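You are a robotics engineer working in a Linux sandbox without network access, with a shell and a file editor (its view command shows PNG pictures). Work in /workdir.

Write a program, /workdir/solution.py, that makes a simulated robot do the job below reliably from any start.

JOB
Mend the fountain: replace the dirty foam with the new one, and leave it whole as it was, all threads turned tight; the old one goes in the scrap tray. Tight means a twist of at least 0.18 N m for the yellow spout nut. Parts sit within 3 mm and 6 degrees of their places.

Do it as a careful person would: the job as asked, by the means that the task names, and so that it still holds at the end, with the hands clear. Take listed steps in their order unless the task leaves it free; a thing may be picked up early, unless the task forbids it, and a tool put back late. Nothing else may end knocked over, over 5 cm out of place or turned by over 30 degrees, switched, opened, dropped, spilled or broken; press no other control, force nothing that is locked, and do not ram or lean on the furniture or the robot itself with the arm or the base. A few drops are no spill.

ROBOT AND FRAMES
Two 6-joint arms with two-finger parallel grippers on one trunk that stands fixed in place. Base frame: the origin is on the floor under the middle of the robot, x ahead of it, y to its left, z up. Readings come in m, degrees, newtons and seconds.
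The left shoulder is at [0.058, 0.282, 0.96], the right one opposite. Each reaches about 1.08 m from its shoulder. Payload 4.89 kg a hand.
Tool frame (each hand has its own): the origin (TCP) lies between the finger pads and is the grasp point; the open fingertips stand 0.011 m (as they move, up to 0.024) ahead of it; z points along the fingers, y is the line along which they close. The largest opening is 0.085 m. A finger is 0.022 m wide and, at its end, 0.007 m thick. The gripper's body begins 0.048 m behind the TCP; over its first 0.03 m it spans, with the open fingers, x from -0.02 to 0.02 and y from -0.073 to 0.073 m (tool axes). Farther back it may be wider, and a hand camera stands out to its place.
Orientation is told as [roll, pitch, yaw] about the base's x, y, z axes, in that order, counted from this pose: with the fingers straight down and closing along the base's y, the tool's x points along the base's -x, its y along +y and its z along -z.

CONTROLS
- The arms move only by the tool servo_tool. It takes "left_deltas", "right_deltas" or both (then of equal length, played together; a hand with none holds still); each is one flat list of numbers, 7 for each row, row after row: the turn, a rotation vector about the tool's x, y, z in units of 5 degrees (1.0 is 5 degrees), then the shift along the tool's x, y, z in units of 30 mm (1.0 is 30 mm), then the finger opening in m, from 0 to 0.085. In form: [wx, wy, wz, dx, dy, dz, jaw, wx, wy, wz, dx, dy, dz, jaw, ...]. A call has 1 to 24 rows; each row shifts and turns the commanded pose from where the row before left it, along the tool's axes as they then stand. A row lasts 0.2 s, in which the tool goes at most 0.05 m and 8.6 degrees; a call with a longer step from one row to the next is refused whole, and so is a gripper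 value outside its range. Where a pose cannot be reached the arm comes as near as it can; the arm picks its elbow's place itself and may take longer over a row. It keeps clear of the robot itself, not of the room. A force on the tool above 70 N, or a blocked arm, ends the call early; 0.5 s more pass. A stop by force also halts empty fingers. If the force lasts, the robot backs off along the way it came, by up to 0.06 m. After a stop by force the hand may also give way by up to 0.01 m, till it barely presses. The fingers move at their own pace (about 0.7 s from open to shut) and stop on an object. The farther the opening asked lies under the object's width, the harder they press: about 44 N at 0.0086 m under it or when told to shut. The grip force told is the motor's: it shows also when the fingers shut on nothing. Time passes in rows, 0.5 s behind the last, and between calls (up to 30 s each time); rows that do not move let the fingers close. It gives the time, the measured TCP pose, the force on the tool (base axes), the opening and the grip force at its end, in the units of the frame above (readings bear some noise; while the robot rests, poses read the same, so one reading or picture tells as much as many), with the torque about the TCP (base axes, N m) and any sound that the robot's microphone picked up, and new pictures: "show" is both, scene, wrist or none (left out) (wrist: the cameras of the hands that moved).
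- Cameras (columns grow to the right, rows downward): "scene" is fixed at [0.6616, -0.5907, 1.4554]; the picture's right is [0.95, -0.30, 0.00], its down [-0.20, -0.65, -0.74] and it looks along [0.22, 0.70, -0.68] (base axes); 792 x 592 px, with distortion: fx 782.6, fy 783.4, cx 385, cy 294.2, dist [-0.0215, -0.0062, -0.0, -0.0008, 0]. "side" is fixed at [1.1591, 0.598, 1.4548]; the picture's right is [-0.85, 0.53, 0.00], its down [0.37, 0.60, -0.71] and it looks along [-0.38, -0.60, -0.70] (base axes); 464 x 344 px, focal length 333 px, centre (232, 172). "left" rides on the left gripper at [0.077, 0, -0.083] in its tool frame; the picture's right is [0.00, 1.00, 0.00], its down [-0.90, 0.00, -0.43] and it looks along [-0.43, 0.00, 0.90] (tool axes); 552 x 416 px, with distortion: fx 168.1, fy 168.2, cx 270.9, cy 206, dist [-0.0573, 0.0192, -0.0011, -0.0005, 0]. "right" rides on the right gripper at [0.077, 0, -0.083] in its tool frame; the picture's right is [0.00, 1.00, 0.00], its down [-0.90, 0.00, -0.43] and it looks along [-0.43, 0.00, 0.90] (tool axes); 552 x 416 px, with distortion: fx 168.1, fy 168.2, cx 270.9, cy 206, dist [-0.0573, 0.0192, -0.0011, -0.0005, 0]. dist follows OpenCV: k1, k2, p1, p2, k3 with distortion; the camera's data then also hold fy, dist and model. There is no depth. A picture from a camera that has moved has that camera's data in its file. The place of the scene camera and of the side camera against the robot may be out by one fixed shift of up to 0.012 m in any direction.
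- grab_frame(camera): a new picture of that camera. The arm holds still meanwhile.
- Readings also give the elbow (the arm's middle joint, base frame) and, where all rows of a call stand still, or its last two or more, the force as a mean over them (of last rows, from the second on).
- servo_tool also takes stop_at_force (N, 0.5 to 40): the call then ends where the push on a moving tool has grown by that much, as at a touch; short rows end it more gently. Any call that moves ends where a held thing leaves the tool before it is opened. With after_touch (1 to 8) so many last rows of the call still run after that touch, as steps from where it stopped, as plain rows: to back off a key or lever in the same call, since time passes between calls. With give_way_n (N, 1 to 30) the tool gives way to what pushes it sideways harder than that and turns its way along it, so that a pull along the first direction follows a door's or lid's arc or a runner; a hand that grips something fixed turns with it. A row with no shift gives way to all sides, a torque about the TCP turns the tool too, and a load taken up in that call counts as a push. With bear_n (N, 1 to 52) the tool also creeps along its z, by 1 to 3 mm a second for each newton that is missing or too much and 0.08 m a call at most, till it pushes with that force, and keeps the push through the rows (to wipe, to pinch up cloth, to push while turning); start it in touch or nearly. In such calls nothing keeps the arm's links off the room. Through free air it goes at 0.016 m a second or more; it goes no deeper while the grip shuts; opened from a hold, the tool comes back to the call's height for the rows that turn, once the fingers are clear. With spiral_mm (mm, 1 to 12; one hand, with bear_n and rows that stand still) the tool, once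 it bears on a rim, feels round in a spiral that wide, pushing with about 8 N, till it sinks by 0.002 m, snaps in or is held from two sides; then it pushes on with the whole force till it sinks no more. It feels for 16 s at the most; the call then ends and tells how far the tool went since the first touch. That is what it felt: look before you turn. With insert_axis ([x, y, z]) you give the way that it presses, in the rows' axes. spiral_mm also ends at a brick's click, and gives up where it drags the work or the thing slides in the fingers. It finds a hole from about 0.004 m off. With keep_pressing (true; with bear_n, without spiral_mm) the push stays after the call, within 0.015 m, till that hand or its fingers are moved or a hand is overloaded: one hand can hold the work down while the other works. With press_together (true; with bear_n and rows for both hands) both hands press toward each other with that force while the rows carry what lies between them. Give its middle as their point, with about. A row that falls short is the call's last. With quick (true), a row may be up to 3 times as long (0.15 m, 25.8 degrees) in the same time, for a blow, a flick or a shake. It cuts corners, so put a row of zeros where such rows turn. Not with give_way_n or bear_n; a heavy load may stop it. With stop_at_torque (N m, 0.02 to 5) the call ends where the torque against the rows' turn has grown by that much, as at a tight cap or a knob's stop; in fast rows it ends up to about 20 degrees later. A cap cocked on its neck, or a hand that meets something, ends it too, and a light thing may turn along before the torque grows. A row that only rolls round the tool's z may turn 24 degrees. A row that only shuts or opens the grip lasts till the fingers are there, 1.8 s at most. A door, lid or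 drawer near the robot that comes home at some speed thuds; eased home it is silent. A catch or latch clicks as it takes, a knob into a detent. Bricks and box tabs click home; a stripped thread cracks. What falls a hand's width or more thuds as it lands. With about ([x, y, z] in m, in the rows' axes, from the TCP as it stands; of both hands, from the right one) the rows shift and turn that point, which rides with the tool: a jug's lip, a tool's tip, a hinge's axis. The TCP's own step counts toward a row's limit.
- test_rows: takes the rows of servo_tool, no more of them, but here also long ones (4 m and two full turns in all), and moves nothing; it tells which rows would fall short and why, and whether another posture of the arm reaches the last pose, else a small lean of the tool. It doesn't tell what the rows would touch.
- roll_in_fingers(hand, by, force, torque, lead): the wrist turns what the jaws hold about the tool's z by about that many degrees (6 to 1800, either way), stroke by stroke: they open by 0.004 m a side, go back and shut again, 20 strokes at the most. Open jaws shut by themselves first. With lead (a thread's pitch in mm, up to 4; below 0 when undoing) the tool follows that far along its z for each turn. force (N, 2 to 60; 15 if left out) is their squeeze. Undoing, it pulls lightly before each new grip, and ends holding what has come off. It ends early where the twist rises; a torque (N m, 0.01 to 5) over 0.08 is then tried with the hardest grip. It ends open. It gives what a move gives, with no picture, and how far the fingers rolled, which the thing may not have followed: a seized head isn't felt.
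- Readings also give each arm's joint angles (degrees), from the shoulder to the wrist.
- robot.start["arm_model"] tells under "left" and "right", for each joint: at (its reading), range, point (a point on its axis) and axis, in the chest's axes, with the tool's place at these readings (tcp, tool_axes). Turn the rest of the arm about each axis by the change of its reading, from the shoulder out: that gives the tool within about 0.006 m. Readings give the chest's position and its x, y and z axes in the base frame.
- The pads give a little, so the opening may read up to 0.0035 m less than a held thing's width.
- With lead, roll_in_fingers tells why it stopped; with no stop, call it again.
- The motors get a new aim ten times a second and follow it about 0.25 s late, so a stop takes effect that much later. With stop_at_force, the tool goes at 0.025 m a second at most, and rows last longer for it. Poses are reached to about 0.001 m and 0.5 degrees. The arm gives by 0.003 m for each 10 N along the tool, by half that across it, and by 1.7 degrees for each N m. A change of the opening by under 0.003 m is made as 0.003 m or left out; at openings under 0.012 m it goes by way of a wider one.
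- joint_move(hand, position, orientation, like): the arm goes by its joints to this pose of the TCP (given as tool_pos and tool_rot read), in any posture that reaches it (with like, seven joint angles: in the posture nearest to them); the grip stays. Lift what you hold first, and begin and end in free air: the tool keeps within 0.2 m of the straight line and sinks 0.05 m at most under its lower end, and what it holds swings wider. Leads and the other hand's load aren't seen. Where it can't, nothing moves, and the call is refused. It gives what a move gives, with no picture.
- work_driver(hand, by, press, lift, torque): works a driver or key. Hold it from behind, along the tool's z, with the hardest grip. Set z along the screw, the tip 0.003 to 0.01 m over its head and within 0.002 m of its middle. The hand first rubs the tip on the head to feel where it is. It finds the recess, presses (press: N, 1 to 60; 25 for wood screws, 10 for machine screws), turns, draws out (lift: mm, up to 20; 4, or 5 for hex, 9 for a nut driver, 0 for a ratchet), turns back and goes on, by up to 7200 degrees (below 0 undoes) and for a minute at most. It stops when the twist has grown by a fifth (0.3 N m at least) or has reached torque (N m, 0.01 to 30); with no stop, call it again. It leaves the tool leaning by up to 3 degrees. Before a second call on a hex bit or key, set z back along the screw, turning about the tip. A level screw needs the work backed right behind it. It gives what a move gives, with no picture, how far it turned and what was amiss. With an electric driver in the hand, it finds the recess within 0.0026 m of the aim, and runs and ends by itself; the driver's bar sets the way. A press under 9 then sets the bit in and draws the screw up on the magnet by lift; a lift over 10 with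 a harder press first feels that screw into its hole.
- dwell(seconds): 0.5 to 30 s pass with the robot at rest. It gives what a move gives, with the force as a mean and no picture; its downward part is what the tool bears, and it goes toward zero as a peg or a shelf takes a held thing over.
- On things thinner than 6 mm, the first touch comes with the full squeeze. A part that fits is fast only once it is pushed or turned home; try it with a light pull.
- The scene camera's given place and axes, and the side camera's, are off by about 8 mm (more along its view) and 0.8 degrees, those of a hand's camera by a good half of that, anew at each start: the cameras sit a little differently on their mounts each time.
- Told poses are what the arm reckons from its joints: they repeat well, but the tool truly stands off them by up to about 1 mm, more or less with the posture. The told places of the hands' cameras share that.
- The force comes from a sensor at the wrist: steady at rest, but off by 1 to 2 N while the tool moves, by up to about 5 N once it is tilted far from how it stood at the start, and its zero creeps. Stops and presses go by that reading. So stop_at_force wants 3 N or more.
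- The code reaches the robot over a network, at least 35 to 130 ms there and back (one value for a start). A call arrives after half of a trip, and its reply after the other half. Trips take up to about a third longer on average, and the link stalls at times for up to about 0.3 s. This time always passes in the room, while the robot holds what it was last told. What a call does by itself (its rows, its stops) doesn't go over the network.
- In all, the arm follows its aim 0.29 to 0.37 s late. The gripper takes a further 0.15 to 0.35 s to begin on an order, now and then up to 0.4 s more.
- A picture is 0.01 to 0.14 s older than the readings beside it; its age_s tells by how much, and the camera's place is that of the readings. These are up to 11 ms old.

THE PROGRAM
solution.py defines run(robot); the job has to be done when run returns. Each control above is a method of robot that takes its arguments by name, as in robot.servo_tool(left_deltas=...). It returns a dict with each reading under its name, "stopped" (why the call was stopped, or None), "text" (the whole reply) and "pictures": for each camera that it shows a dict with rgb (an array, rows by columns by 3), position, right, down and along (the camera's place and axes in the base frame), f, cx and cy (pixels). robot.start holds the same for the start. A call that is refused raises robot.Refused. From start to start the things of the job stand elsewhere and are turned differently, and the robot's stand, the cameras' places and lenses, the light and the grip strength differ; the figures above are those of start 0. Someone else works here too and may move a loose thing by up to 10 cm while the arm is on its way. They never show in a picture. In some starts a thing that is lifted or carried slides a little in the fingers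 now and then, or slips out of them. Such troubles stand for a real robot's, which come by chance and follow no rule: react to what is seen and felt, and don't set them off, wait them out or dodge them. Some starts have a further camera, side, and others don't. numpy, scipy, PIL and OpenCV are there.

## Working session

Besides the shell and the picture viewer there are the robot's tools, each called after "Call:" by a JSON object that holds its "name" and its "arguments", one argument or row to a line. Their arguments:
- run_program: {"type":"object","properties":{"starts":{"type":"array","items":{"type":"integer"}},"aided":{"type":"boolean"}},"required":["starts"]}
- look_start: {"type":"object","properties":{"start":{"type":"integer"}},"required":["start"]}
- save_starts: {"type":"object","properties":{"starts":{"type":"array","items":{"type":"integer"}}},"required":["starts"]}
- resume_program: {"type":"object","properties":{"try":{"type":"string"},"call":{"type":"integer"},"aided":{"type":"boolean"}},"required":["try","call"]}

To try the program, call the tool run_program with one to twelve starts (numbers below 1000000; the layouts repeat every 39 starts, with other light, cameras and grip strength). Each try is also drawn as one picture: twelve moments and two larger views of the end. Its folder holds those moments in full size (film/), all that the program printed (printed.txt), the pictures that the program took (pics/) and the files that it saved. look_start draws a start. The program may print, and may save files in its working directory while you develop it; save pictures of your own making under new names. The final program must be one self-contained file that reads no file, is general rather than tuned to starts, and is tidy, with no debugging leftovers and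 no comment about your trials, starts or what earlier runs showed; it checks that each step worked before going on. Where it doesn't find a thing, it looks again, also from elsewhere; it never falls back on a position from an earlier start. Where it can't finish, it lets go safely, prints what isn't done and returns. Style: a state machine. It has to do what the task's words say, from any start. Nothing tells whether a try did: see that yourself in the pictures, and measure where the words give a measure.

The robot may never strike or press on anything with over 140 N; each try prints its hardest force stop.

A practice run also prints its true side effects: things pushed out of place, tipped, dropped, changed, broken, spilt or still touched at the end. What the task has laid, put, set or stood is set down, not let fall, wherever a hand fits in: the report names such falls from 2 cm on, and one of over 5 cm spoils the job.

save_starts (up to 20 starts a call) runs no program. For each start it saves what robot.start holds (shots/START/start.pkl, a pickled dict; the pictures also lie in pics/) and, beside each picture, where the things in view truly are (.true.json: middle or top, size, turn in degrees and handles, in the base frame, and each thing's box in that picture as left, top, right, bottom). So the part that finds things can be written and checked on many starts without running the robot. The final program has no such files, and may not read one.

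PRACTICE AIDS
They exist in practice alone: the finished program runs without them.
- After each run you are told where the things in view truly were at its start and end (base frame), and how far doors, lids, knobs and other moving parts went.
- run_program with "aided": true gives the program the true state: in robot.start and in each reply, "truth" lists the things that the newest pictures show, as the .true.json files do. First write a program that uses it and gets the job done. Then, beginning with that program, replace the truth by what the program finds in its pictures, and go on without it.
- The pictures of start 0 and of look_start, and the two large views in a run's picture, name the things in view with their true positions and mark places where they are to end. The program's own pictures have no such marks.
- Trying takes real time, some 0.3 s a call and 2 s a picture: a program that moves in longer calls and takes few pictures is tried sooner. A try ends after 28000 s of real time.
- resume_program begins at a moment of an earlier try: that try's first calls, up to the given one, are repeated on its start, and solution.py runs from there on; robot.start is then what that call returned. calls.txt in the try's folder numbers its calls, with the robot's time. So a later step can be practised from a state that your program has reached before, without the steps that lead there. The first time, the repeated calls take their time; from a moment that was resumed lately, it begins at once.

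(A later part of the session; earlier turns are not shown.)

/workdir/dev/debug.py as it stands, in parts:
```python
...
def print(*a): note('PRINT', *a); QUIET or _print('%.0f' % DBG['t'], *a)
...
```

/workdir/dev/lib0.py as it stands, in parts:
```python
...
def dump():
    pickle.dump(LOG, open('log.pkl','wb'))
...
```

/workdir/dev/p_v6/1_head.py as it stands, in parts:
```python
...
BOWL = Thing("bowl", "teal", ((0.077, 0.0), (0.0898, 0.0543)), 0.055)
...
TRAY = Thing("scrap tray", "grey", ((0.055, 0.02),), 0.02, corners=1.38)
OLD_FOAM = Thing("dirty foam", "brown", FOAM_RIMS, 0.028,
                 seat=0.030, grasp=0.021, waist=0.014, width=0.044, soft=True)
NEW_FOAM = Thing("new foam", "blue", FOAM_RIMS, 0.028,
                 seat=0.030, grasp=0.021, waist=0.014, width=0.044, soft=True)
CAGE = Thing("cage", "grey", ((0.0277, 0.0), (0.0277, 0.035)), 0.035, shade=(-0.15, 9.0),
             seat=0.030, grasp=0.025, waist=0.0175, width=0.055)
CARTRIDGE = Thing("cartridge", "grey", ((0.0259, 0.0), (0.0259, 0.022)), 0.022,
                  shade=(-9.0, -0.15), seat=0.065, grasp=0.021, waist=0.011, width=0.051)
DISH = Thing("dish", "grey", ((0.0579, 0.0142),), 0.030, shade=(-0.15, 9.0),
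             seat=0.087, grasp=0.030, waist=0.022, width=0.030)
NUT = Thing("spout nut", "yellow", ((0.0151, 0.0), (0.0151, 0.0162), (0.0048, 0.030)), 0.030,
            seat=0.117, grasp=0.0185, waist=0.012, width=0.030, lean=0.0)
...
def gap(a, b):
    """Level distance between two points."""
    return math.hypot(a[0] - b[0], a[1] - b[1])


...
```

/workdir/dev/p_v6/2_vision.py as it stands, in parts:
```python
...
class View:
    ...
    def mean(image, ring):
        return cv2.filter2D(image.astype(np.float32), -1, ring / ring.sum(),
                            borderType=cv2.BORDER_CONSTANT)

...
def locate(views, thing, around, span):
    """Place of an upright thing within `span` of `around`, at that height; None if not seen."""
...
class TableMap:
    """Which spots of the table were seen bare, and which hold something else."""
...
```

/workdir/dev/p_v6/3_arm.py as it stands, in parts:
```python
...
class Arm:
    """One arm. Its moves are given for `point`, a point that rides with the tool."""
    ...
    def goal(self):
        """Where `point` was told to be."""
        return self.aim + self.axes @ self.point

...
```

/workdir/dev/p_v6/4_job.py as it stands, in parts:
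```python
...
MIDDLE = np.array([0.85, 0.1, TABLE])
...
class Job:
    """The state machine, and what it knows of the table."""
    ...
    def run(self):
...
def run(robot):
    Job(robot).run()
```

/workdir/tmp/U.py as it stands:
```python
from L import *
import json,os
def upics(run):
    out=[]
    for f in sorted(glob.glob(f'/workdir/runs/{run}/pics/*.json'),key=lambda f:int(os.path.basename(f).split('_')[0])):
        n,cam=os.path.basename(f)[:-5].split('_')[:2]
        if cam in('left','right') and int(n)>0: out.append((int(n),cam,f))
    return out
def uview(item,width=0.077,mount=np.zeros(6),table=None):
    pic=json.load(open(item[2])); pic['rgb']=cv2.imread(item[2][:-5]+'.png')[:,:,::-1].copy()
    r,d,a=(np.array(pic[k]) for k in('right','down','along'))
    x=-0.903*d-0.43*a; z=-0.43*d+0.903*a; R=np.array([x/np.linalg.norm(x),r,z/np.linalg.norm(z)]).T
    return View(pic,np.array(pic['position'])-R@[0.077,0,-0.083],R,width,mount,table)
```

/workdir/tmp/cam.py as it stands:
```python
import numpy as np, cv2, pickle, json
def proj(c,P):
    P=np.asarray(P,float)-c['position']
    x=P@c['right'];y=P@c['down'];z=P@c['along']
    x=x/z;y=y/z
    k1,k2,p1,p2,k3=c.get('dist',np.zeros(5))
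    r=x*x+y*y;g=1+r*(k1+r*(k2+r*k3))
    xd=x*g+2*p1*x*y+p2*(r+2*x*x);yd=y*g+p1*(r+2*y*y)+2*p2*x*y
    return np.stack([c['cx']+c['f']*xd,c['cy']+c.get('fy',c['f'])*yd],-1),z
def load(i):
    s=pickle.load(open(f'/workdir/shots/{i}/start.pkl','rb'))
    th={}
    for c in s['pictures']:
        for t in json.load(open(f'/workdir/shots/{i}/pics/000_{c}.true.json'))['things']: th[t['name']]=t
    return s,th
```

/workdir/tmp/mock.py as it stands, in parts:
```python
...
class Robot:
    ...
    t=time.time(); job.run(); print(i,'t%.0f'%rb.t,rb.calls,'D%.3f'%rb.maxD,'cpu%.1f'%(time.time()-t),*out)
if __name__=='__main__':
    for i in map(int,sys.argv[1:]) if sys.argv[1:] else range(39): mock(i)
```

View /workdir/runs/039_start8034/film.png

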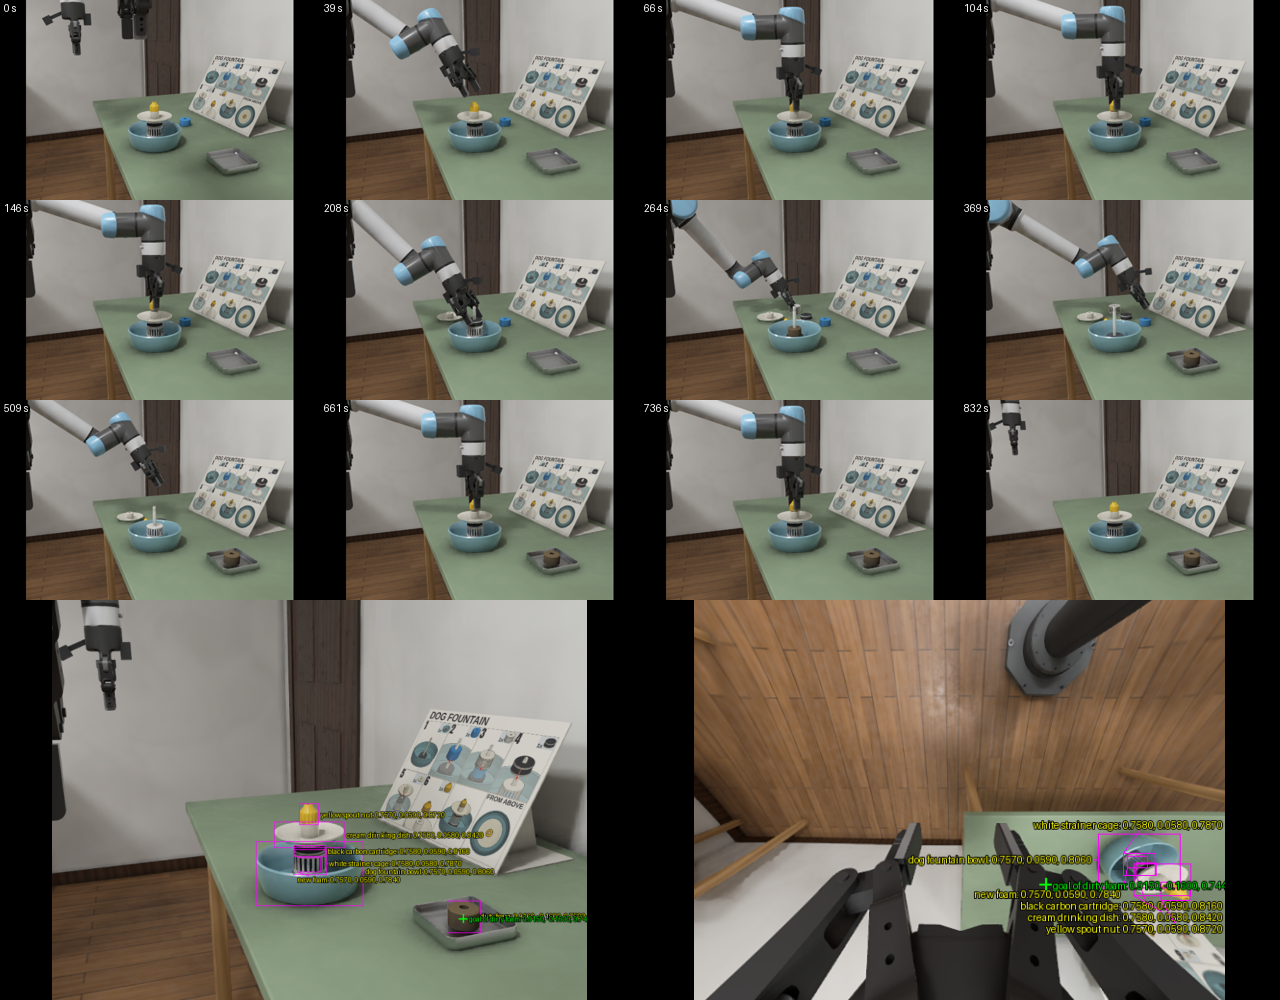

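Call:
{"name": "run_program", "arguments": {
  "starts": [8042,8045,8046,8047,8048,8052,8053,8056,8058,8059,8062,8063],
  "aided": false
}}

```text
start 8042: the program ran to its end; ended at 689 s after 383 calls; force stops 0; side effects: none; picture: runs/040_start8042/film.png
truly, at the start (base frame, m): dog fountain bowl middle [0.815, 0.207, 0.806], turned -117.0 degrees; new foam middle [0.758, 0.016, 0.754], turned 111.0 degrees; white strainer cage middle [0.815, 0.207, 0.787], turned -117.0 degrees; black carbon cartridge middle [0.815, 0.207, 0.816], turned -117.0 degrees; cream drinking dish middle [0.815, 0.207, 0.842], turned -117.0 degrees; yellow spout nut middle [0.815, 0.207, 0.872], turned -117.0 degrees; dirty foam middle [0.815, 0.207, 0.784], turned -117.0 degrees; scrap tray top [0.915, -0.16, 0.744], turned -90.0 degrees
truly, at the end (base frame, m): dog fountain bowl middle [0.815, 0.207, 0.806], turned -117.0 degrees; new foam middle [0.815, 0.207, 0.784], turned 124.0 degrees; white strainer cage middle [0.815, 0.208, 0.787], turned -118.0 degrees; black carbon cartridge middle [0.816, 0.207, 0.816], turned -119.0 degrees; cream drinking dish middle [0.815, 0.207, 0.842], turned -107.0 degrees; yellow spout nut middle [0.815, 0.207, 0.872], turned -26.0 degrees; dirty foam middle [0.914, -0.159, 0.758], turned -142.0 degrees; scrap tray top [0.915, -0.16, 0.744], turned -90.0 degrees
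pick: the dish has been moved
pick: the dish has been moved
The spout nut is turned tight to 0.27 N m.
The fountain is whole, and the dirty foam is in the tray.

start 8045: the program ran to its end; ended at 653 s after 360 calls; force stops 0; side effects: none; picture: runs/040_start8045/film.png
truly, at the start (base frame, m): dog fountain bowl middle [0.921, 0.222, 0.806], turned -82.0 degrees; new foam middle [0.78, 0.138, 0.754], turned -6.0 degrees; white strainer cage middle [0.921, 0.222, 0.787], turned -82.0 degrees; black carbon cartridge middle [0.921, 0.222, 0.816], turned -82.0 degrees; cream drinking dish middle [0.921, 0.222, 0.842], turned -82.0 degrees; yellow spout nut middle [0.921, 0.222, 0.872], turned -82.0 degrees; dirty foam middle [0.921, 0.222, 0.784], turned -82.0 degrees; scrap tray top [0.858, 0.028, 0.744], turned -92.0 degrees
truly, at the end (base frame, m): dog fountain bowl middle [0.921, 0.222, 0.806], turned -83.0 degrees; new foam middle [0.921, 0.222, 0.784], turned 4.0 degrees; white strainer cage middle [0.921, 0.222, 0.787], turned -75.0 degrees; black carbon cartridge middle [0.92, 0.221, 0.816], turned -83.0 degrees; cream drinking dish middle [0.922, 0.221, 0.842], turned -81.0 degrees; yellow spout nut middle [0.921, 0.222, 0.872], turned -3.0 degrees; dirty foam middle [0.857, 0.029, 0.758], turned -91.0 degrees; scrap tray top [0.858, 0.028, 0.744], turned -92.0 degrees
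The spout nut is turned tight to 0.26 N m.
The fountain is whole, and the dirty foam is in the tray.

start 8046: the program ran to its end; ended at 705 s after 378 calls; force stops 0; side effects: none; picture: runs/040_start8046/film.png
truly, at the start (base frame, m): dog fountain bowl middle [0.837, 0.245, 0.806], turned -75.0 degrees; new foam middle [0.772, -0.028, 0.754], turned -133.0 degrees; white strainer cage middle [0.837, 0.245, 0.787], turned -75.0 degrees; black carbon cartridge middle [0.837, 0.245, 0.816], turned -75.0 degrees; cream drinking dish middle [0.837, 0.245, 0.842], turned -75.0 degrees; yellow spout nut middle [0.837, 0.245, 0.872], turned -75.0 degrees; dirty foam middle [0.837, 0.245, 0.784], turned -75.0 degrees; scrap tray top [0.915, -0.16, 0.744], turned -90.0 degrees
truly, at the end (base frame, m): dog fountain bowl middle [0.837, 0.245, 0.806], turned -75.0 degrees; new foam middle [0.837, 0.244, 0.784], turned -111.0 degrees; white strainer cage middle [0.837, 0.244, 0.787], turned -70.0 degrees; black carbon cartridge middle [0.836, 0.244, 0.816], turned -76.0 degrees; cream drinking dish middle [0.837, 0.244, 0.842], turned -72.0 degrees; yellow spout nut middle [0.837, 0.245, 0.872], turned 1.0 degrees; dirty foam middle [0.916, -0.16, 0.758], turned -111.0 degrees; scrap tray top [0.915, -0.16, 0.744], turned -90.0 degrees
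The spout nut is turned tight to 0.28 N m.
The fountain is whole, and the dirty foam is in the tray.

start 8047: the program ran to its end; ended at 689 s after 361 calls; force stops 0; side effects: none; picture: runs/040_start8047/film.png
truly, at the start (base frame, m): dog fountain bowl middle [0.812, 0.238, 0.806], turned -34.0 degrees; new foam middle [0.701, -0.047, 0.754], turned 127.0 degrees; white strainer cage middle [0.812, 0.238, 0.787], turned -34.0 degrees; black carbon cartridge middle [0.812, 0.238, 0.816], turned -34.0 degrees; cream drinking dish middle [0.812, 0.238, 0.842], turned -34.0 degrees; yellow spout nut middle [0.812, 0.238, 0.872], turned -34.0 degrees; dirty foam middle [0.812, 0.238, 0.784], turned -34.0 degrees; scrap tray top [0.811, 0.008, 0.744], turned 8.0 degrees; scrap tray middle [0.811, 0.008, 0.75], turned 8.0 degrees
truly, at the end (base frame, m): dog fountain bowl middle [0.812, 0.238, 0.806], turned -34.0 degrees; new foam middle [0.812, 0.238, 0.784], turned -149.0 degrees; white strainer cage middle [0.812, 0.238, 0.787], turned -33.0 degrees; black carbon cartridge middle [0.812, 0.237, 0.816], turned -31.0 degrees; cream drinking dish middle [0.812, 0.238, 0.842], turned -35.0 degrees; yellow spout nut middle [0.812, 0.238, 0.872], turned 62.0 degrees; dirty foam middle [0.811, 0.01, 0.758], turned -45.0 degrees; scrap tray top [0.811, 0.008, 0.744], turned 8.0 degrees
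pick: the cartridge has been moved
The spout nut is turned tight to 0.29 N m.
The fountain is whole, and the dirty foam is in the tray.

start 8048: the program ran to its end; ended at 745 s after 393 calls; force stops 0; side effects: none; picture: runs/040_start8048/film.png
truly, at the start (base frame, m): dog fountain bowl middle [0.876, 0.216, 0.806], turned -109.0 degrees; new foam middle [0.852, 0.03, 0.754], turned 35.0 degrees; white strainer cage middle [0.876, 0.216, 0.787], turned -109.0 degrees; cream drinking dish middle [0.876, 0.216, 0.842], turned -109.0 degrees; yellow spout nut middle [0.876, 0.216, 0.872], turned -109.0 degrees; dirty foam middle [0.876, 0.216, 0.784], turned -109.0 degrees; scrap tray top [0.965, -0.16, 0.744], turned -90.0 degrees
truly, at the end (base frame, m): dog fountain bowl middle [0.876, 0.217, 0.806], turned -109.0 degrees; new foam middle [0.876, 0.217, 0.784], turned 43.0 degrees; white strainer cage middle [0.876, 0.217, 0.787], turned -109.0 degrees; black carbon cartridge middle [0.875, 0.217, 0.816], turned -109.0 degrees; cream drinking dish middle [0.876, 0.218, 0.842], turned -110.0 degrees; yellow spout nut middle [0.876, 0.217, 0.872], turned -15.0 degrees; dirty foam middle [0.964, -0.159, 0.758], turned -142.0 degrees; scrap tray top [0.965, -0.16, 0.744], turned -90.0 degrees
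pick: the dirty foam has been moved
The spout nut is turned tight to 0.28 N m.
The fountain is whole, and the dirty foam is in the tray.

start 8052: the program ran to its end; ended at 683 s after 355 calls; force stops 0; side effects: none; picture: runs/040_start8052/film.png
truly, at the start (base frame, m): dog fountain bowl middle [0.861, 0.168, 0.806], turned -70.0 degrees; new foam middle [0.662, 0.052, 0.754], turned 11.0 degrees; white strainer cage middle [0.861, 0.168, 0.787], turned -70.0 degrees; black carbon cartridge middle [0.861, 0.168, 0.816], turned -70.0 degrees; cream drinking dish middle [0.861, 0.168, 0.842], turned -70.0 degrees; yellow spout nut middle [0.861, 0.168, 0.872], turned -70.0 degrees; dirty foam middle [0.861, 0.168, 0.784], turned -70.0 degrees; scrap tray top [0.915, -0.06, 0.744], turned -90.0 degrees; scrap tray middle [0.915, -0.06, 0.75], turned -90.0 degrees
truly, at the end (base frame, m): dog fountain bowl middle [0.861, 0.168, 0.806], turned -70.0 degrees; new foam middle [0.86, 0.169, 0.784], turned 23.0 degrees; white strainer cage middle [0.86, 0.169, 0.787], turned -70.0 degrees; black carbon cartridge middle [0.86, 0.168, 0.816], turned -70.0 degrees; cream drinking dish middle [0.861, 0.169, 0.842], turned -71.0 degrees; yellow spout nut middle [0.861, 0.168, 0.872], turned 26.0 degrees; dirty foam middle [0.913, -0.057, 0.758], turned -82.0 degrees; scrap tray top [0.915, -0.06, 0.744], turned -90.0 degrees
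pick: the spout nut has been moved
The spout nut is turned tight to 0.27 N m.
The fountain is whole, and the dirty foam is in the tray.

start 8053: the program ran to its end; ended at 704 s after 377 calls; force stops 0; side effects: none; picture: runs/040_start8053/film.png
truly, at the start (base frame, m): dog fountain bowl middle [0.866, 0.104, 0.806], turned -99.0 degrees; new foam middle [0.955, 0.315, 0.754], turned -44.0 degrees; white strainer cage middle [0.866, 0.104, 0.787], turned -99.0 degrees; black carbon cartridge middle [0.866, 0.104, 0.816], turned -99.0 degrees; cream drinking dish middle [0.866, 0.104, 0.842], turned -99.0 degrees; yellow spout nut middle [0.866, 0.104, 0.872], turned -99.0 degrees; dirty foam middle [0.866, 0.104, 0.784], turned -99.0 degrees; scrap tray top [0.965, -0.11, 0.744], turned -90.0 degrees; scrap tray middle [0.965, -0.11, 0.75], turned -90.0 degrees
truly, at the end (base frame, m): dog fountain bowl middle [0.866, 0.104, 0.806], turned -100.0 degrees; new foam middle [0.865, 0.104, 0.784], turned -61.0 degrees; white strainer cage middle [0.866, 0.104, 0.787], turned -100.0 degrees; black carbon cartridge middle [0.866, 0.103, 0.816], turned -102.0 degrees; cream drinking dish middle [0.866, 0.105, 0.842], turned -101.0 degrees; yellow spout nut middle [0.866, 0.104, 0.872], turned -14.0 degrees; dirty foam middle [0.962, -0.108, 0.758], turned -117.0 degrees; scrap tray top [0.965, -0.11, 0.744], turned -90.0 degrees
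The spout nut is turned tight to 0.28 N m.
The fountain is whole, and the dirty foam is in the tray.

start 8056: the program ran to its end; ended at 707 s after 376 calls; force stops 0; side effects: none; picture: runs/040_start8056/film.png
truly, at the start (base frame, m): dog fountain bowl middle [0.861, 0.27, 0.806], turned -88.0 degrees; new foam middle [0.832, 0.03, 0.754], turned 179.0 degrees; white strainer cage middle [0.861, 0.27, 0.787], turned -88.0 degrees; black carbon cartridge middle [0.861, 0.27, 0.816], turned -88.0 degrees; cream drinking dish middle [0.861, 0.27, 0.842], turned -88.0 degrees; yellow spout nut middle [0.861, 0.27, 0.872], turned -88.0 degrees; dirty foam middle [0.861, 0.27, 0.784], turned -88.0 degrees; scrap tray top [0.965, -0.11, 0.744], turned -90.0 degrees
truly, at the end (base frame, m): dog fountain bowl middle [0.861, 0.27, 0.806], turned -89.0 degrees; new foam middle [0.862, 0.27, 0.784], turned -170.0 degrees; white strainer cage middle [0.862, 0.27, 0.787], turned -89.0 degrees; black carbon cartridge middle [0.862, 0.27, 0.816], turned -90.0 degrees; cream drinking dish middle [0.862, 0.27, 0.842], turned -90.0 degrees; yellow spout nut middle [0.861, 0.27, 0.872], turned 0.0 degrees; dirty foam middle [0.964, -0.11, 0.758], turned -119.0 degrees; scrap tray top [0.965, -0.11, 0.744], turned -90.0 degrees
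The spout nut is turned tight to 0.27 N m.
The fountain is whole, and the dirty foam is in the tray.

start 8058: the program ran to its end; ended at 601 s after 369 calls; force stops 0; side effects: fountain spout on the floor; picture: runs/040_start8058/film.png
truly, at the start (base frame, m): dog fountain bowl middle [0.852, 0.161, 0.806], turned -145.0 degrees; new foam middle [0.881, -0.004, 0.754], turned 88.0 degrees; white strainer cage middle [0.852, 0.161, 0.787], turned -145.0 degrees; black carbon cartridge middle [0.852, 0.161, 0.816], turned -145.0 degrees; cream drinking dish middle [0.852, 0.161, 0.842], turned -145.0 degrees; yellow spout nut middle [0.852, 0.161, 0.872], turned -145.0 degrees; dirty foam middle [0.852, 0.161, 0.784], turned -145.0 degrees; scrap tray top [0.965, -0.11, 0.744], turned -90.0 degrees
truly, at the end (base frame, m): dog fountain bowl middle [0.852, 0.161, 0.806], turned -145.0 degrees; new foam middle [0.852, 0.161, 0.784], turned 100.0 degrees; white strainer cage middle [0.852, 0.16, 0.787], turned -144.0 degrees; black carbon cartridge middle [0.853, 0.16, 0.816], turned -144.0 degrees; cream drinking dish middle [0.853, 0.161, 0.842], turned -133.0 degrees; yellow spout nut middle [0.345, 1.241, 0.014], turned -50.0 degrees; dirty foam middle [0.965, -0.109, 0.758], turned -165.0 degrees; scrap tray top [0.965, -0.11, 0.744], turned -90.0 degrees
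park: the left arm stopped: stopped in row 8 (left hand): the held thing left the tool; the commanded pose is now the measured one
pick: the spout nut is not where it was
search: the spout nut is nowhere to be seen
Not done: the spout nut is not in place; the spout nut is not tight

start 8059: the program ran to its end; ended at 701 s after 385 calls; force stops 0; side effects: none; picture: runs/040_start8059/film.png
truly, at the start (base frame, m): dog fountain bowl middle [0.909, 0.166, 0.806], turned -139.0 degrees; new foam middle [0.849, -0.076, 0.754], turned -79.0 degrees; white strainer cage middle [0.909, 0.166, 0.787], turned -139.0 degrees; black carbon cartridge middle [0.909, 0.166, 0.816], turned -139.0 degrees; cream drinking dish middle [0.909, 0.166, 0.842], turned -139.0 degrees; yellow spout nut middle [0.909, 0.166, 0.872], turned -139.0 degrees; dirty foam middle [0.909, 0.166, 0.784], turned -139.0 degrees; scrap tray top [0.965, -0.11, 0.744], turned -90.0 degrees
truly, at the end (base frame, m): dog fountain bowl middle [0.909, 0.166, 0.806], turned -139.0 degrees; new foam middle [0.91, 0.166, 0.784], turned -69.0 degrees; white strainer cage middle [0.908, 0.165, 0.787], turned -141.0 degrees; black carbon cartridge middle [0.91, 0.166, 0.816], turned -141.0 degrees; cream drinking dish middle [0.91, 0.166, 0.842], turned -141.0 degrees; yellow spout nut middle [0.909, 0.166, 0.872], turned -45.0 degrees; dirty foam middle [0.967, -0.107, 0.758], turned -165.0 degrees; scrap tray top [0.965, -0.11, 0.744], turned -90.0 degrees
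The spout nut is turned tight to 0.30 N m.
The fountain is whole, and the dirty foam is in the tray.

start 8062: the program ran to its end; ended at 697 s after 374 calls; force stops 0; side effects: none; picture: runs/040_start8062/film.png
truly, at the start (base frame, m): dog fountain bowl middle [0.896, 0.285, 0.806], turned -57.0 degrees; new foam middle [0.841, 0.106, 0.754], turned 59.0 degrees; white strainer cage middle [0.896, 0.285, 0.787], turned -57.0 degrees; black carbon cartridge middle [0.896, 0.285, 0.816], turned -57.0 degrees; cream drinking dish middle [0.896, 0.285, 0.842], turned -57.0 degrees; yellow spout nut middle [0.896, 0.285, 0.872], turned -57.0 degrees; dirty foam middle [0.896, 0.285, 0.784], turned -57.0 degrees; scrap tray top [0.965, -0.06, 0.744], turned -90.0 degrees
truly, at the end (base frame, m): dog fountain bowl middle [0.894, 0.285, 0.806], turned -58.0 degrees; new foam middle [0.894, 0.285, 0.784], turned 77.0 degrees; white strainer cage middle [0.894, 0.284, 0.787], turned -60.0 degrees; black carbon cartridge middle [0.894, 0.285, 0.816], turned -60.0 degrees; cream drinking dish middle [0.895, 0.285, 0.842], turned -59.0 degrees; yellow spout nut middle [0.894, 0.285, 0.872], turned 41.0 degrees; dirty foam middle [0.963, -0.061, 0.758], turned -90.0 degrees; scrap tray top [0.965, -0.06, 0.744], turned -90.0 degrees
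The spout nut is turned tight to 0.26 N m.
The fountain is whole, and the dirty foam is in the tray.

start 8063: the program ran to its end; ended at 653 s after 351 calls; force stops 0; side effects: none; picture: runs/040_start8063/film.png
truly, at the start (base frame, m): dog fountain bowl middle [0.863, 0.168, 0.806], turned -73.0 degrees; new foam middle [0.94, -0.005, 0.754], turned -16.0 degrees; white strainer cage middle [0.863, 0.168, 0.787], turned -73.0 degrees; black carbon cartridge middle [0.863, 0.168, 0.816], turned -73.0 degrees; cream drinking dish middle [0.863, 0.168, 0.842], turned -73.0 degrees; yellow spout nut middle [0.863, 0.168, 0.872], turned -73.0 degrees; dirty foam middle [0.863, 0.168, 0.784], turned -73.0 degrees; scrap tray top [0.834, -0.139, 0.744], turned 84.0 degrees; scrap tray middle [0.834, -0.139, 0.75], turned 84.0 degrees
truly, at the end (base frame, m): dog fountain bowl middle [0.863, 0.167, 0.806], turned -73.0 degrees; new foam middle [0.863, 0.167, 0.784], turned 2.0 degrees; white strainer cage middle [0.863, 0.167, 0.787], turned -71.0 degrees; black carbon cartridge middle [0.863, 0.167, 0.816], turned -73.0 degrees; cream drinking dish middle [0.864, 0.166, 0.842], turned -74.0 degrees; yellow spout nut middle [0.863, 0.167, 0.872], turned 21.0 degrees; dirty foam middle [0.834, -0.136, 0.758], turned -89.0 degrees; scrap tray top [0.834, -0.139, 0.744], turned 84.0 degrees
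The spout nut is turned tight to 0.27 N m.
The fountain is whole, and the dirty foam is in the tray.
```

```bash
cd /workdir; cmp solution.py dev/solution_039.py && echo same; ls runs/040_start8058 runs/040_start8058/film; ls runs/040_start8058/pics | grep png | head -40 | tr '\n' ' '; echo; sed -n 88,112p runs/040_start8058/calls.txt | cut -c1-260
```

```text
same
runs/040_start8058:
calls.txt
film
film.png
pics
printed.txt
solution.py

runs/040_start8058/film:
00_0s.png
01_25s.png
02_63s.png
03_88s.png
04_114s.png
05_141s.png
06_199s.png
07_249s.png
08_310s.png
09_384s.png
10_529s.png
11_601s.png
000_left.png 000_right.png 000_scene.png 000_side.png 004_left.png 005_right.png 009_right.png 012_right.png 015_right.png 018_right.png 020_right.png 024_left.png 027_left.png 031_left.png 035_left.png 039_left.png 096_left.png 100_left.png 107_left.png 111_left.png 119_left.png 122_left.png 126_left.png 130_left.png 133_left.png 137_left.png 143_left.png 145_left.png 152_left.png 156_left.png 164_left.png 168_left.png 174_left.png 178_left.png 188_left.png 191_left.png 198_left.png 202_right.png 205_right.png 212_right.png 
88 168.4 s servo_tool
89 169.7 s servo_tool
90 173.2 s servo_tool
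91 175.1 s servo_tool
92 178.6 s servo_tool
93 178.7 s grab_frame
94 179.9 s servo_tool
95 181.8 s servo_tool
96 181.9 s grab_frame
97 183.2 s servo_tool
98 184.8 s servo_tool
99 186.5 s servo_tool
100 186.6 s grab_frame
101 188.3 s servo_tool
102 189.6 s servo_tool
103 189.7 s grab_frame
104 192.0 s servo_tool
105 193.3 s servo_tool
106 193.4 s grab_frame
107 197.7 s servo_tool
108 199.0 s servo_tool
109 199.1 s grab_frame
110 200.3 s servo_tool
111 204.7 s servo_tool
112 206.8 s servo_tool
```

View /workdir/runs/040_start8058/film.png

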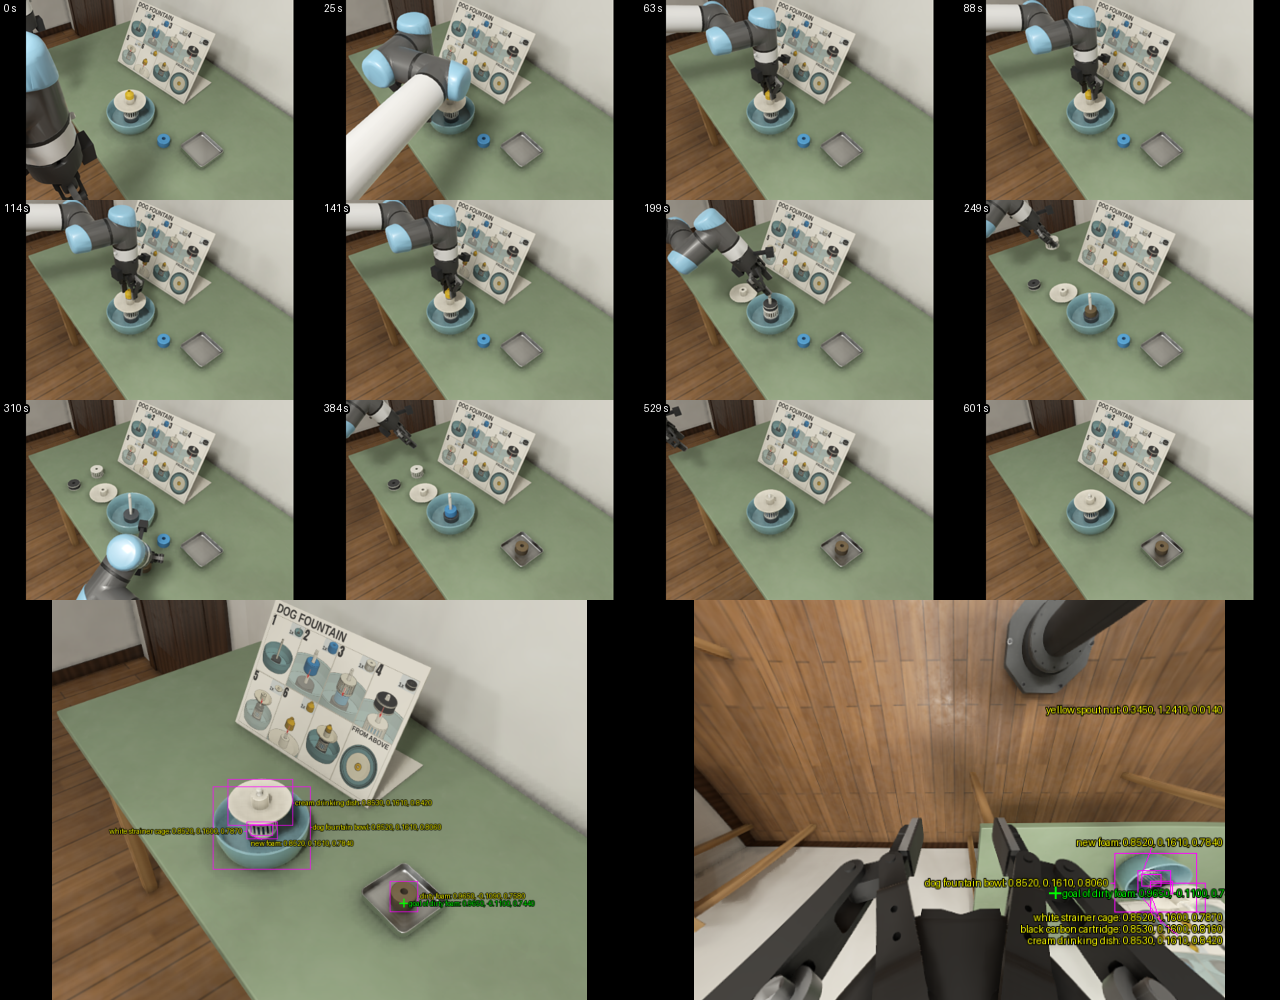

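```bash
cd /workdir/tmp; grep -n "grab_frame" ../runs/040_start8058/calls.txt | sed -n 1,24p | tr '\n' ';'; echo; cat > s8058.py <<'EOF'
from U import *
ps=upics('040_start8058')
print([(n,c[0]) for n,c,f in ps])
sel=[p for p in ps if 90<=p[0]<=137]
o=[]
for it in sel:
    im=cv2.imread(it[2][:-5]+'.png'); v=uview(it)
    cv2.putText(im,'%d eye %s'%(it[0],np.round(v.eye,3)),(4,18),0,0.55,(0,0,255),2); o.append(im)
    print(it[0],v.eye*1000)
o=o[:9]
while len(o)%3: o.append(o[0]*0)
cv2.imwrite('a.png',np.vstack([np.hstack(o[i:i+3]) for i in range(0,len(o),3)]))
EOF
python s8058.py
```

```text
3:3 5.1 s grab_frame;4:4 5.2 s grab_frame;7:7 16.0 s grab_frame;9:9 18.6 s grab_frame;12:12 22.3 s grab_frame;14:14 24.9 s grab_frame;16:16 27.6 s grab_frame;19:19 37.3 s grab_frame;21:21 39.4 s grab_frame;24:24 45.9 s grab_frame;27:27 52.5 s grab_frame;30:30 57.0 s grab_frame;74:74 148.5 s grab_frame;77:77 152.1 s grab_frame;83:83 161.6 s grab_frame;87:87 167.2 s grab_frame;93:93 178.7 s grab_frame;96:96 181.9 s grab_frame;100:100 186.6 s grab_frame;103:103 189.7 s grab_frame;106:106 193.4 s grab_frame;109:109 199.1 s grab_frame;114:114 211.2 s grab_frame;116:116 214.2 s grab_frame;
[(4, 'l'), (5, 'r'), (9, 'r'), (12, 'r'), (15, 'r'), (18, 'r'), (20, 'r'), (24, 'l'), (27, 'l'), (31, 'l'), (35, 'l'), (39, 'l'), (96, 'l'), (100, 'l'), (107, 'l'), (111, 'l'), (119, 'l'), (122, 'l'), (126, 'l'), (130, 'l'), (133, 'l'), (137, 'l'), (143, 'l'), (145, 'l'), (152, 'l'), (156, 'l'), (164, 'l'), (168, 'l'), (174, 'l'), (178, 'l'), (188, 'l'), (191, 'l'), (198, 'l'), (202, 'r'), (205, 'r'), (212, 'r'), (215, 'r'), (219, 'r'), (225, 'r'), (230, 'l'), (232, 'l'), (239, 'l'), (242, 'l'), (251, 'l'), (257, 'l'), (259, 'l'), (265, 'l'), (268, 'l'), (277, 'l'), (281, 'l'), (283, 'l'), (290, 'l'),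 (294, 'l'), (301, 'l'), (306, 'l'), (308, 'l'), (313, 'l'), (315, 'l'), (339, 'l'), (344, 'l'), (348, 'l'), (351, 'l'), (354, 'l'), (356, 'l'), (358, 'l'), (361, 'l'), (363, 'l'), (366, 'l'), (369, 'l'), (372, 'l'), (375, 'l'), (378, 'l'), (381, 'l'), (384, 'l'), (388, 'l'), (391, 'l'), (394, 'l'), (397, 'l'), (400, 'l'), (402, 'l'), (405, 'l'), (409, 'l'), (412, 'l'), (415, 'l')]
96 [ 920.4  124.  1003.3]
100 [ 857.6  333.6 1003.5]
107 [ 856.8  333.7 1003.7]
111 [ 864.9  150.9 1041.7]
119 [ 867.3  151.1 1042.2]
122 [ 849.6  393.7 1046.7]
126 [ 850.8  393.3 1094.7]
130 [ 763.6  502.7 1094.2]
133 [ 799.3  263.2 1094.4]
137 [ 866.4  149.7 1032.8]
```

View /workdir/tmp/a.png

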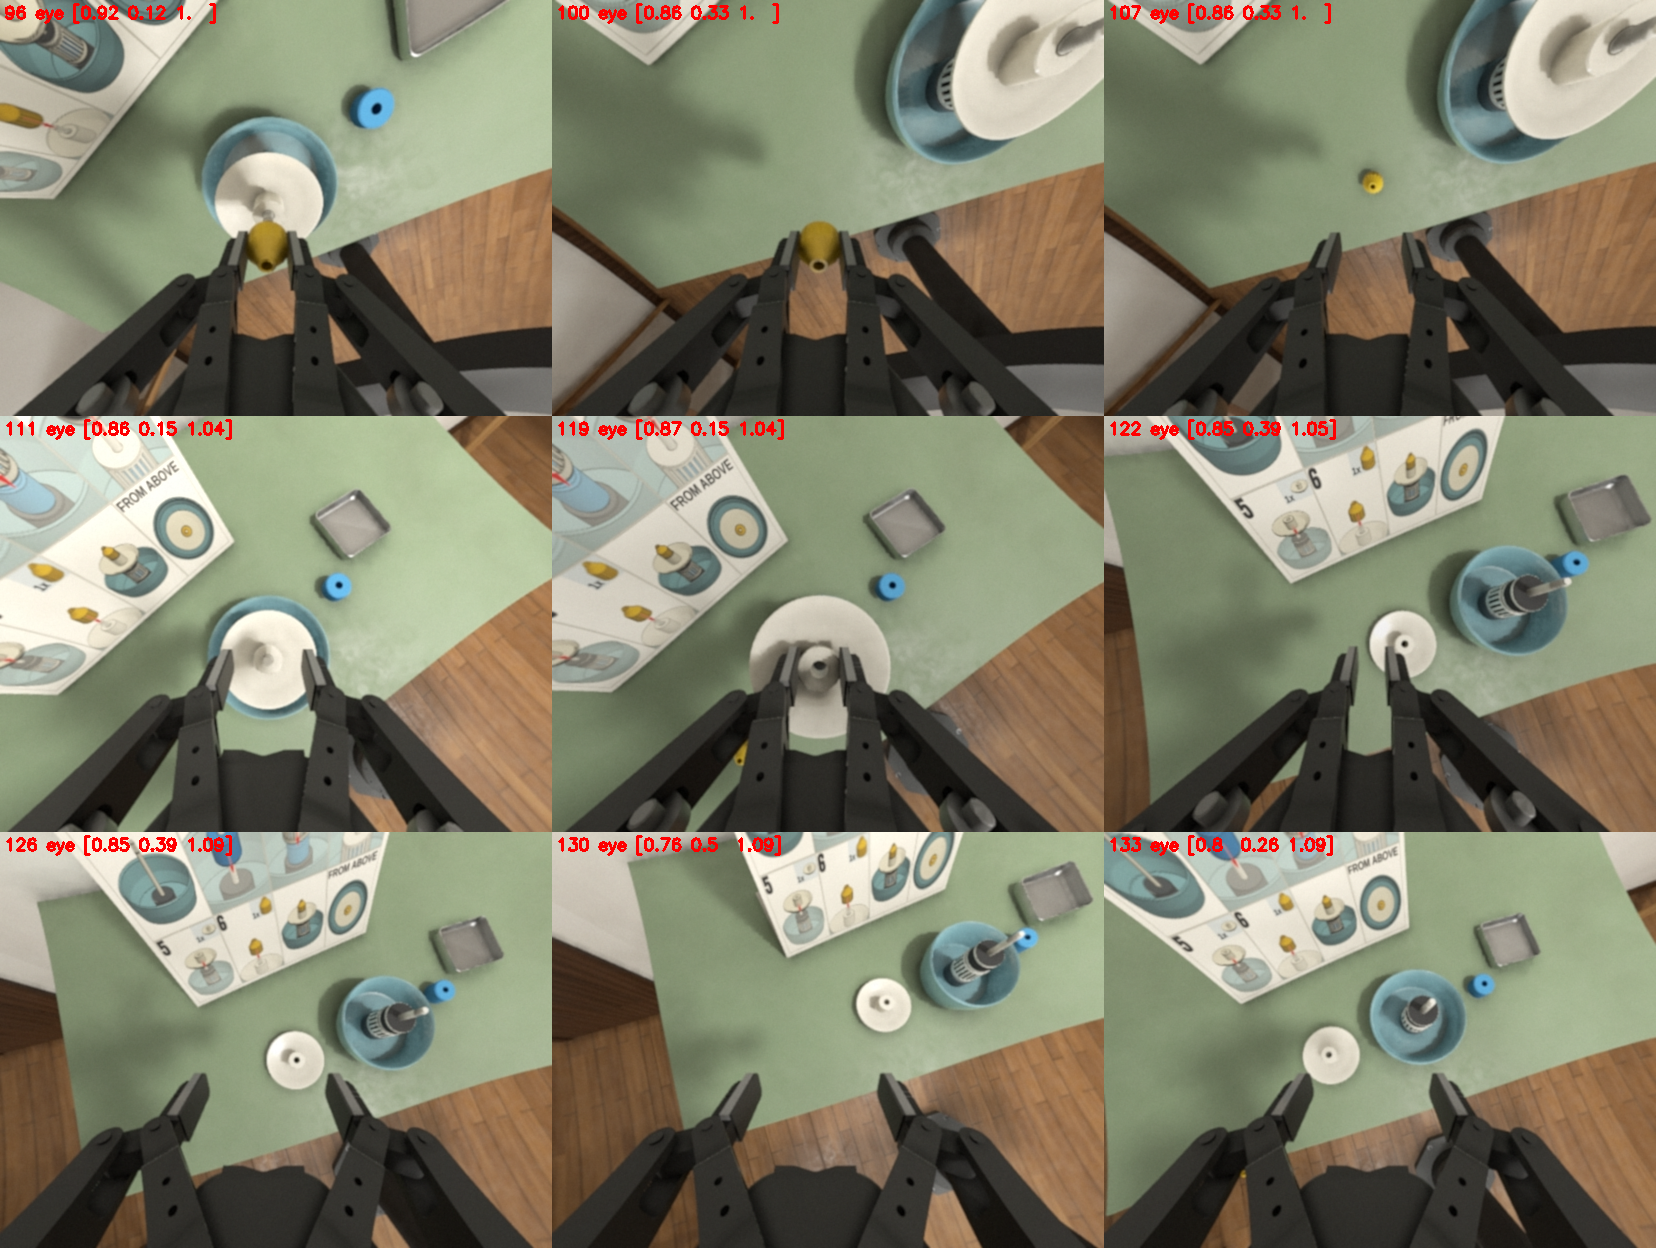

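```bash
cd /workdir/tmp; cat > maps.py <<'EOF'
from U import *
from cam import load
import re,multiprocessing as mp
def one(run):
    n=int(run.split('start')[1]); k=n%39
    _,T=load(k)
    ps=upics(run)[:12]
    tab={}; views=[]
    for it in ps:
        v=uview(it,0.085,table=tab.get(it[1])); tab.setdefault(it[1],v.table); views.append(v)
    pl={th:np.array([*T[nm].get('top',T[nm].get('centre'))[:2],.74]) for th,nm in {BOWL:'dog fountain bowl',NEW_FOAM:'new foam',TRAY:'scrap tray'}.items()}
    seen=locate(views[:2],BOWL,MIDDLE,0.5)
    main=ps[-1][1]
    m=TableMap(views[:2]+[v for v,it in zip(views[2:],ps[2:]) if it[1]==main],pl)
    return k,(m.room,m.walls),None if seen is None else gap(seen,pl[BOWL])
if __name__=='__main__':
    runs={}
    for r in sorted(os.listdir('/workdir/runs')):
        if re.match(r'0(27|34|35|38|39|40)_start\d+$',r): runs[int(r.split('start')[1])%39]=r
    with mp.Pool(4) as p: out=p.map(one,runs.values())
    print(len(out),[(k,None if g is None else round(g,3)) for k,_,g in out if g is None or g>0.02])
    pickle.dump({k:m for k,m,_ in out},open('maps.pkl','wb'))
EOF
python maps.py
cat > mock2.py <<'EOF'
import mock as K
from mock import *
import multiprocessing as mp
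MAPS=pickle.load(open('maps.pkl','rb'))
RealMap=TableMap
def seg(a,b,c):
    w=(b-a)[:2]; t=np.clip(w@(c-a)[:2]/(w@w+1e-9),0,1); return np.linalg.norm(t*w-(c-a)[:2])
def one(i):
    rb=Robot(i); T=rb.T; said=[]; spots=[]; over=[]; ways=[]
    def loc(views,th,around,span):
        if span>.2:
            t=T[{BOWL:'dog fountain bowl',NEW_FOAM:'new foam',TRAY:'scrap tray'}[th]]; return np.array([*t.get('top',t.get('centre'))[:2],.74])
        return np.array(around)
    M.locate=loc; M.measure=lambda v,th,p,*a,**k:(np.array(p),1.); M.fit_fountain=lambda v,p,m,sp:(p,m,1.)
    class Map:
        def __init__(s,v,places): s.room,s.walls=MAPS[i]
        spots=RealMap.spots
    M.TableMap=Map
    class V:
        def without(s,p): return s
        def set_mount(s,m): return s
    Arm.look=lambda s:V()
    job=rb.job=Job(rb); sd=job.set_down
    def set_down(spot): spots.append((job.part.name,spot.copy())); sd(spot)
    job.set_down=set_down; M.print=lambda *a: said.append(' '.join(a)[:40])
    for arm in job.arms:
        def mv(*a,arm=arm,f=arm.move,**k):
            p=arm.goal.copy(); r=f(*a,**k)
            if arm.load and gap(p,arm.goal)>0.01:
                ways.append((arm.load.name,p,arm.goal.copy()))
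                for th,at in job.places.items():
                    if th not in (BOWL,TRAY,arm.load):
                        c=seg(p,arm.goal,at)-th.radius-arm.load.radius
                        if c<0.005: over.append((arm.load.name,th.name,round(c*1000)))
            return r
        arm.move=mv
    t=time.time(); job.run()
    t=time.time()-t
    first={th.name:loc(0,th,0,1) for th in (BOWL,NEW_FOAM,TRAY)}
    return dict(i=i,said=said,spots=spots,over=over,ways=ways,D=rb.maxD,cpu=t,first=first)
if __name__=='__main__':
    with mp.Pool(4) as p: R=p.map(one,sorted(MAPS),1)
    pickle.dump(R,open(sys.argv[1]+'.pkl','wb'))
    print('layouts',len(R),'not clean',[(r['i'],r['said']) for r in R if len(r['said'])!=2],'maxD %.3f'%max(r['D'] for r in R))
    print('crossings',Counter(o[:2] for r in R for o in r['over']).most_common())
    print('mean carry %.2f'%np.mean([sum(gap(a,b) for _,a,b in r['ways']) for r in R]))
    rad={t.name:t.radius for t in (BOWL,TRAY,NEW_FOAM,OLD_FOAM,CAGE,CARTRIDGE,DISH,NUT)}
    col={'bowl':(160,120,0),'scrap tray':(90,90,90),'new foam':(255,80,0),'dirty foam':(30,70,120),'cage':(255,0,255),'cartridge':(0,0,0),'dish':(0,0,255),'spout nut':(0,200,230)}
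    px=lambda p:(int((0.8-p[1])*200),int((1.2-p[0])*200)); o=[]
    for r in R:
        im=np.repeat((np.where(MAPS[r['i']][0]>0,255,190)).astype(np.uint8)[::-1,::-1,None],3,2).copy()
        for n,a,b in r['ways']: cv2.line(im,px(a),px(b),col[n],1)
        for n,p in list(r['first'].items())+r['spots']: cv2.circle(im,px(p),int(rad[n]*200),col[n],2)
        cv2.putText(im,str(r['i']),(2,12),0,.45,(0,0,0),1); o.append(im)
    while len(o)%5: o.append(o[0]*0)
    cv2.imwrite(sys.argv[1]+'.png',np.vstack([np.hstack(o[k:k+5]) for k in range(0,len(o),5)]))
EOF
nproc; time OMP_NUM_THREADS=1 OPENBLAS_NUM_THREADS=1 python mock2.py old
```

```text
39 []
2
layouts 39 not clean [] maxD 0.807
crossings [(('dish', 'spout nut'), 76), (('cage', 'cartridge'), 26), (('dirty foam', 'new foam'), 17), (('cage', 'dish'), 12), (('cartridge', 'spout nut'), 8), (('cage', 'spout nut'), 6), (('cartridge', 'dish'), 4), (('dish', 'new foam'), 1), (('cartridge', 'new foam'), 1), (('cage', 'dirty foam'), 1), (('cage', 'new foam'), 1)]
mean carry 2.84
real	0m23.607s
user	0m44.476s
sys	0m0.958s
```

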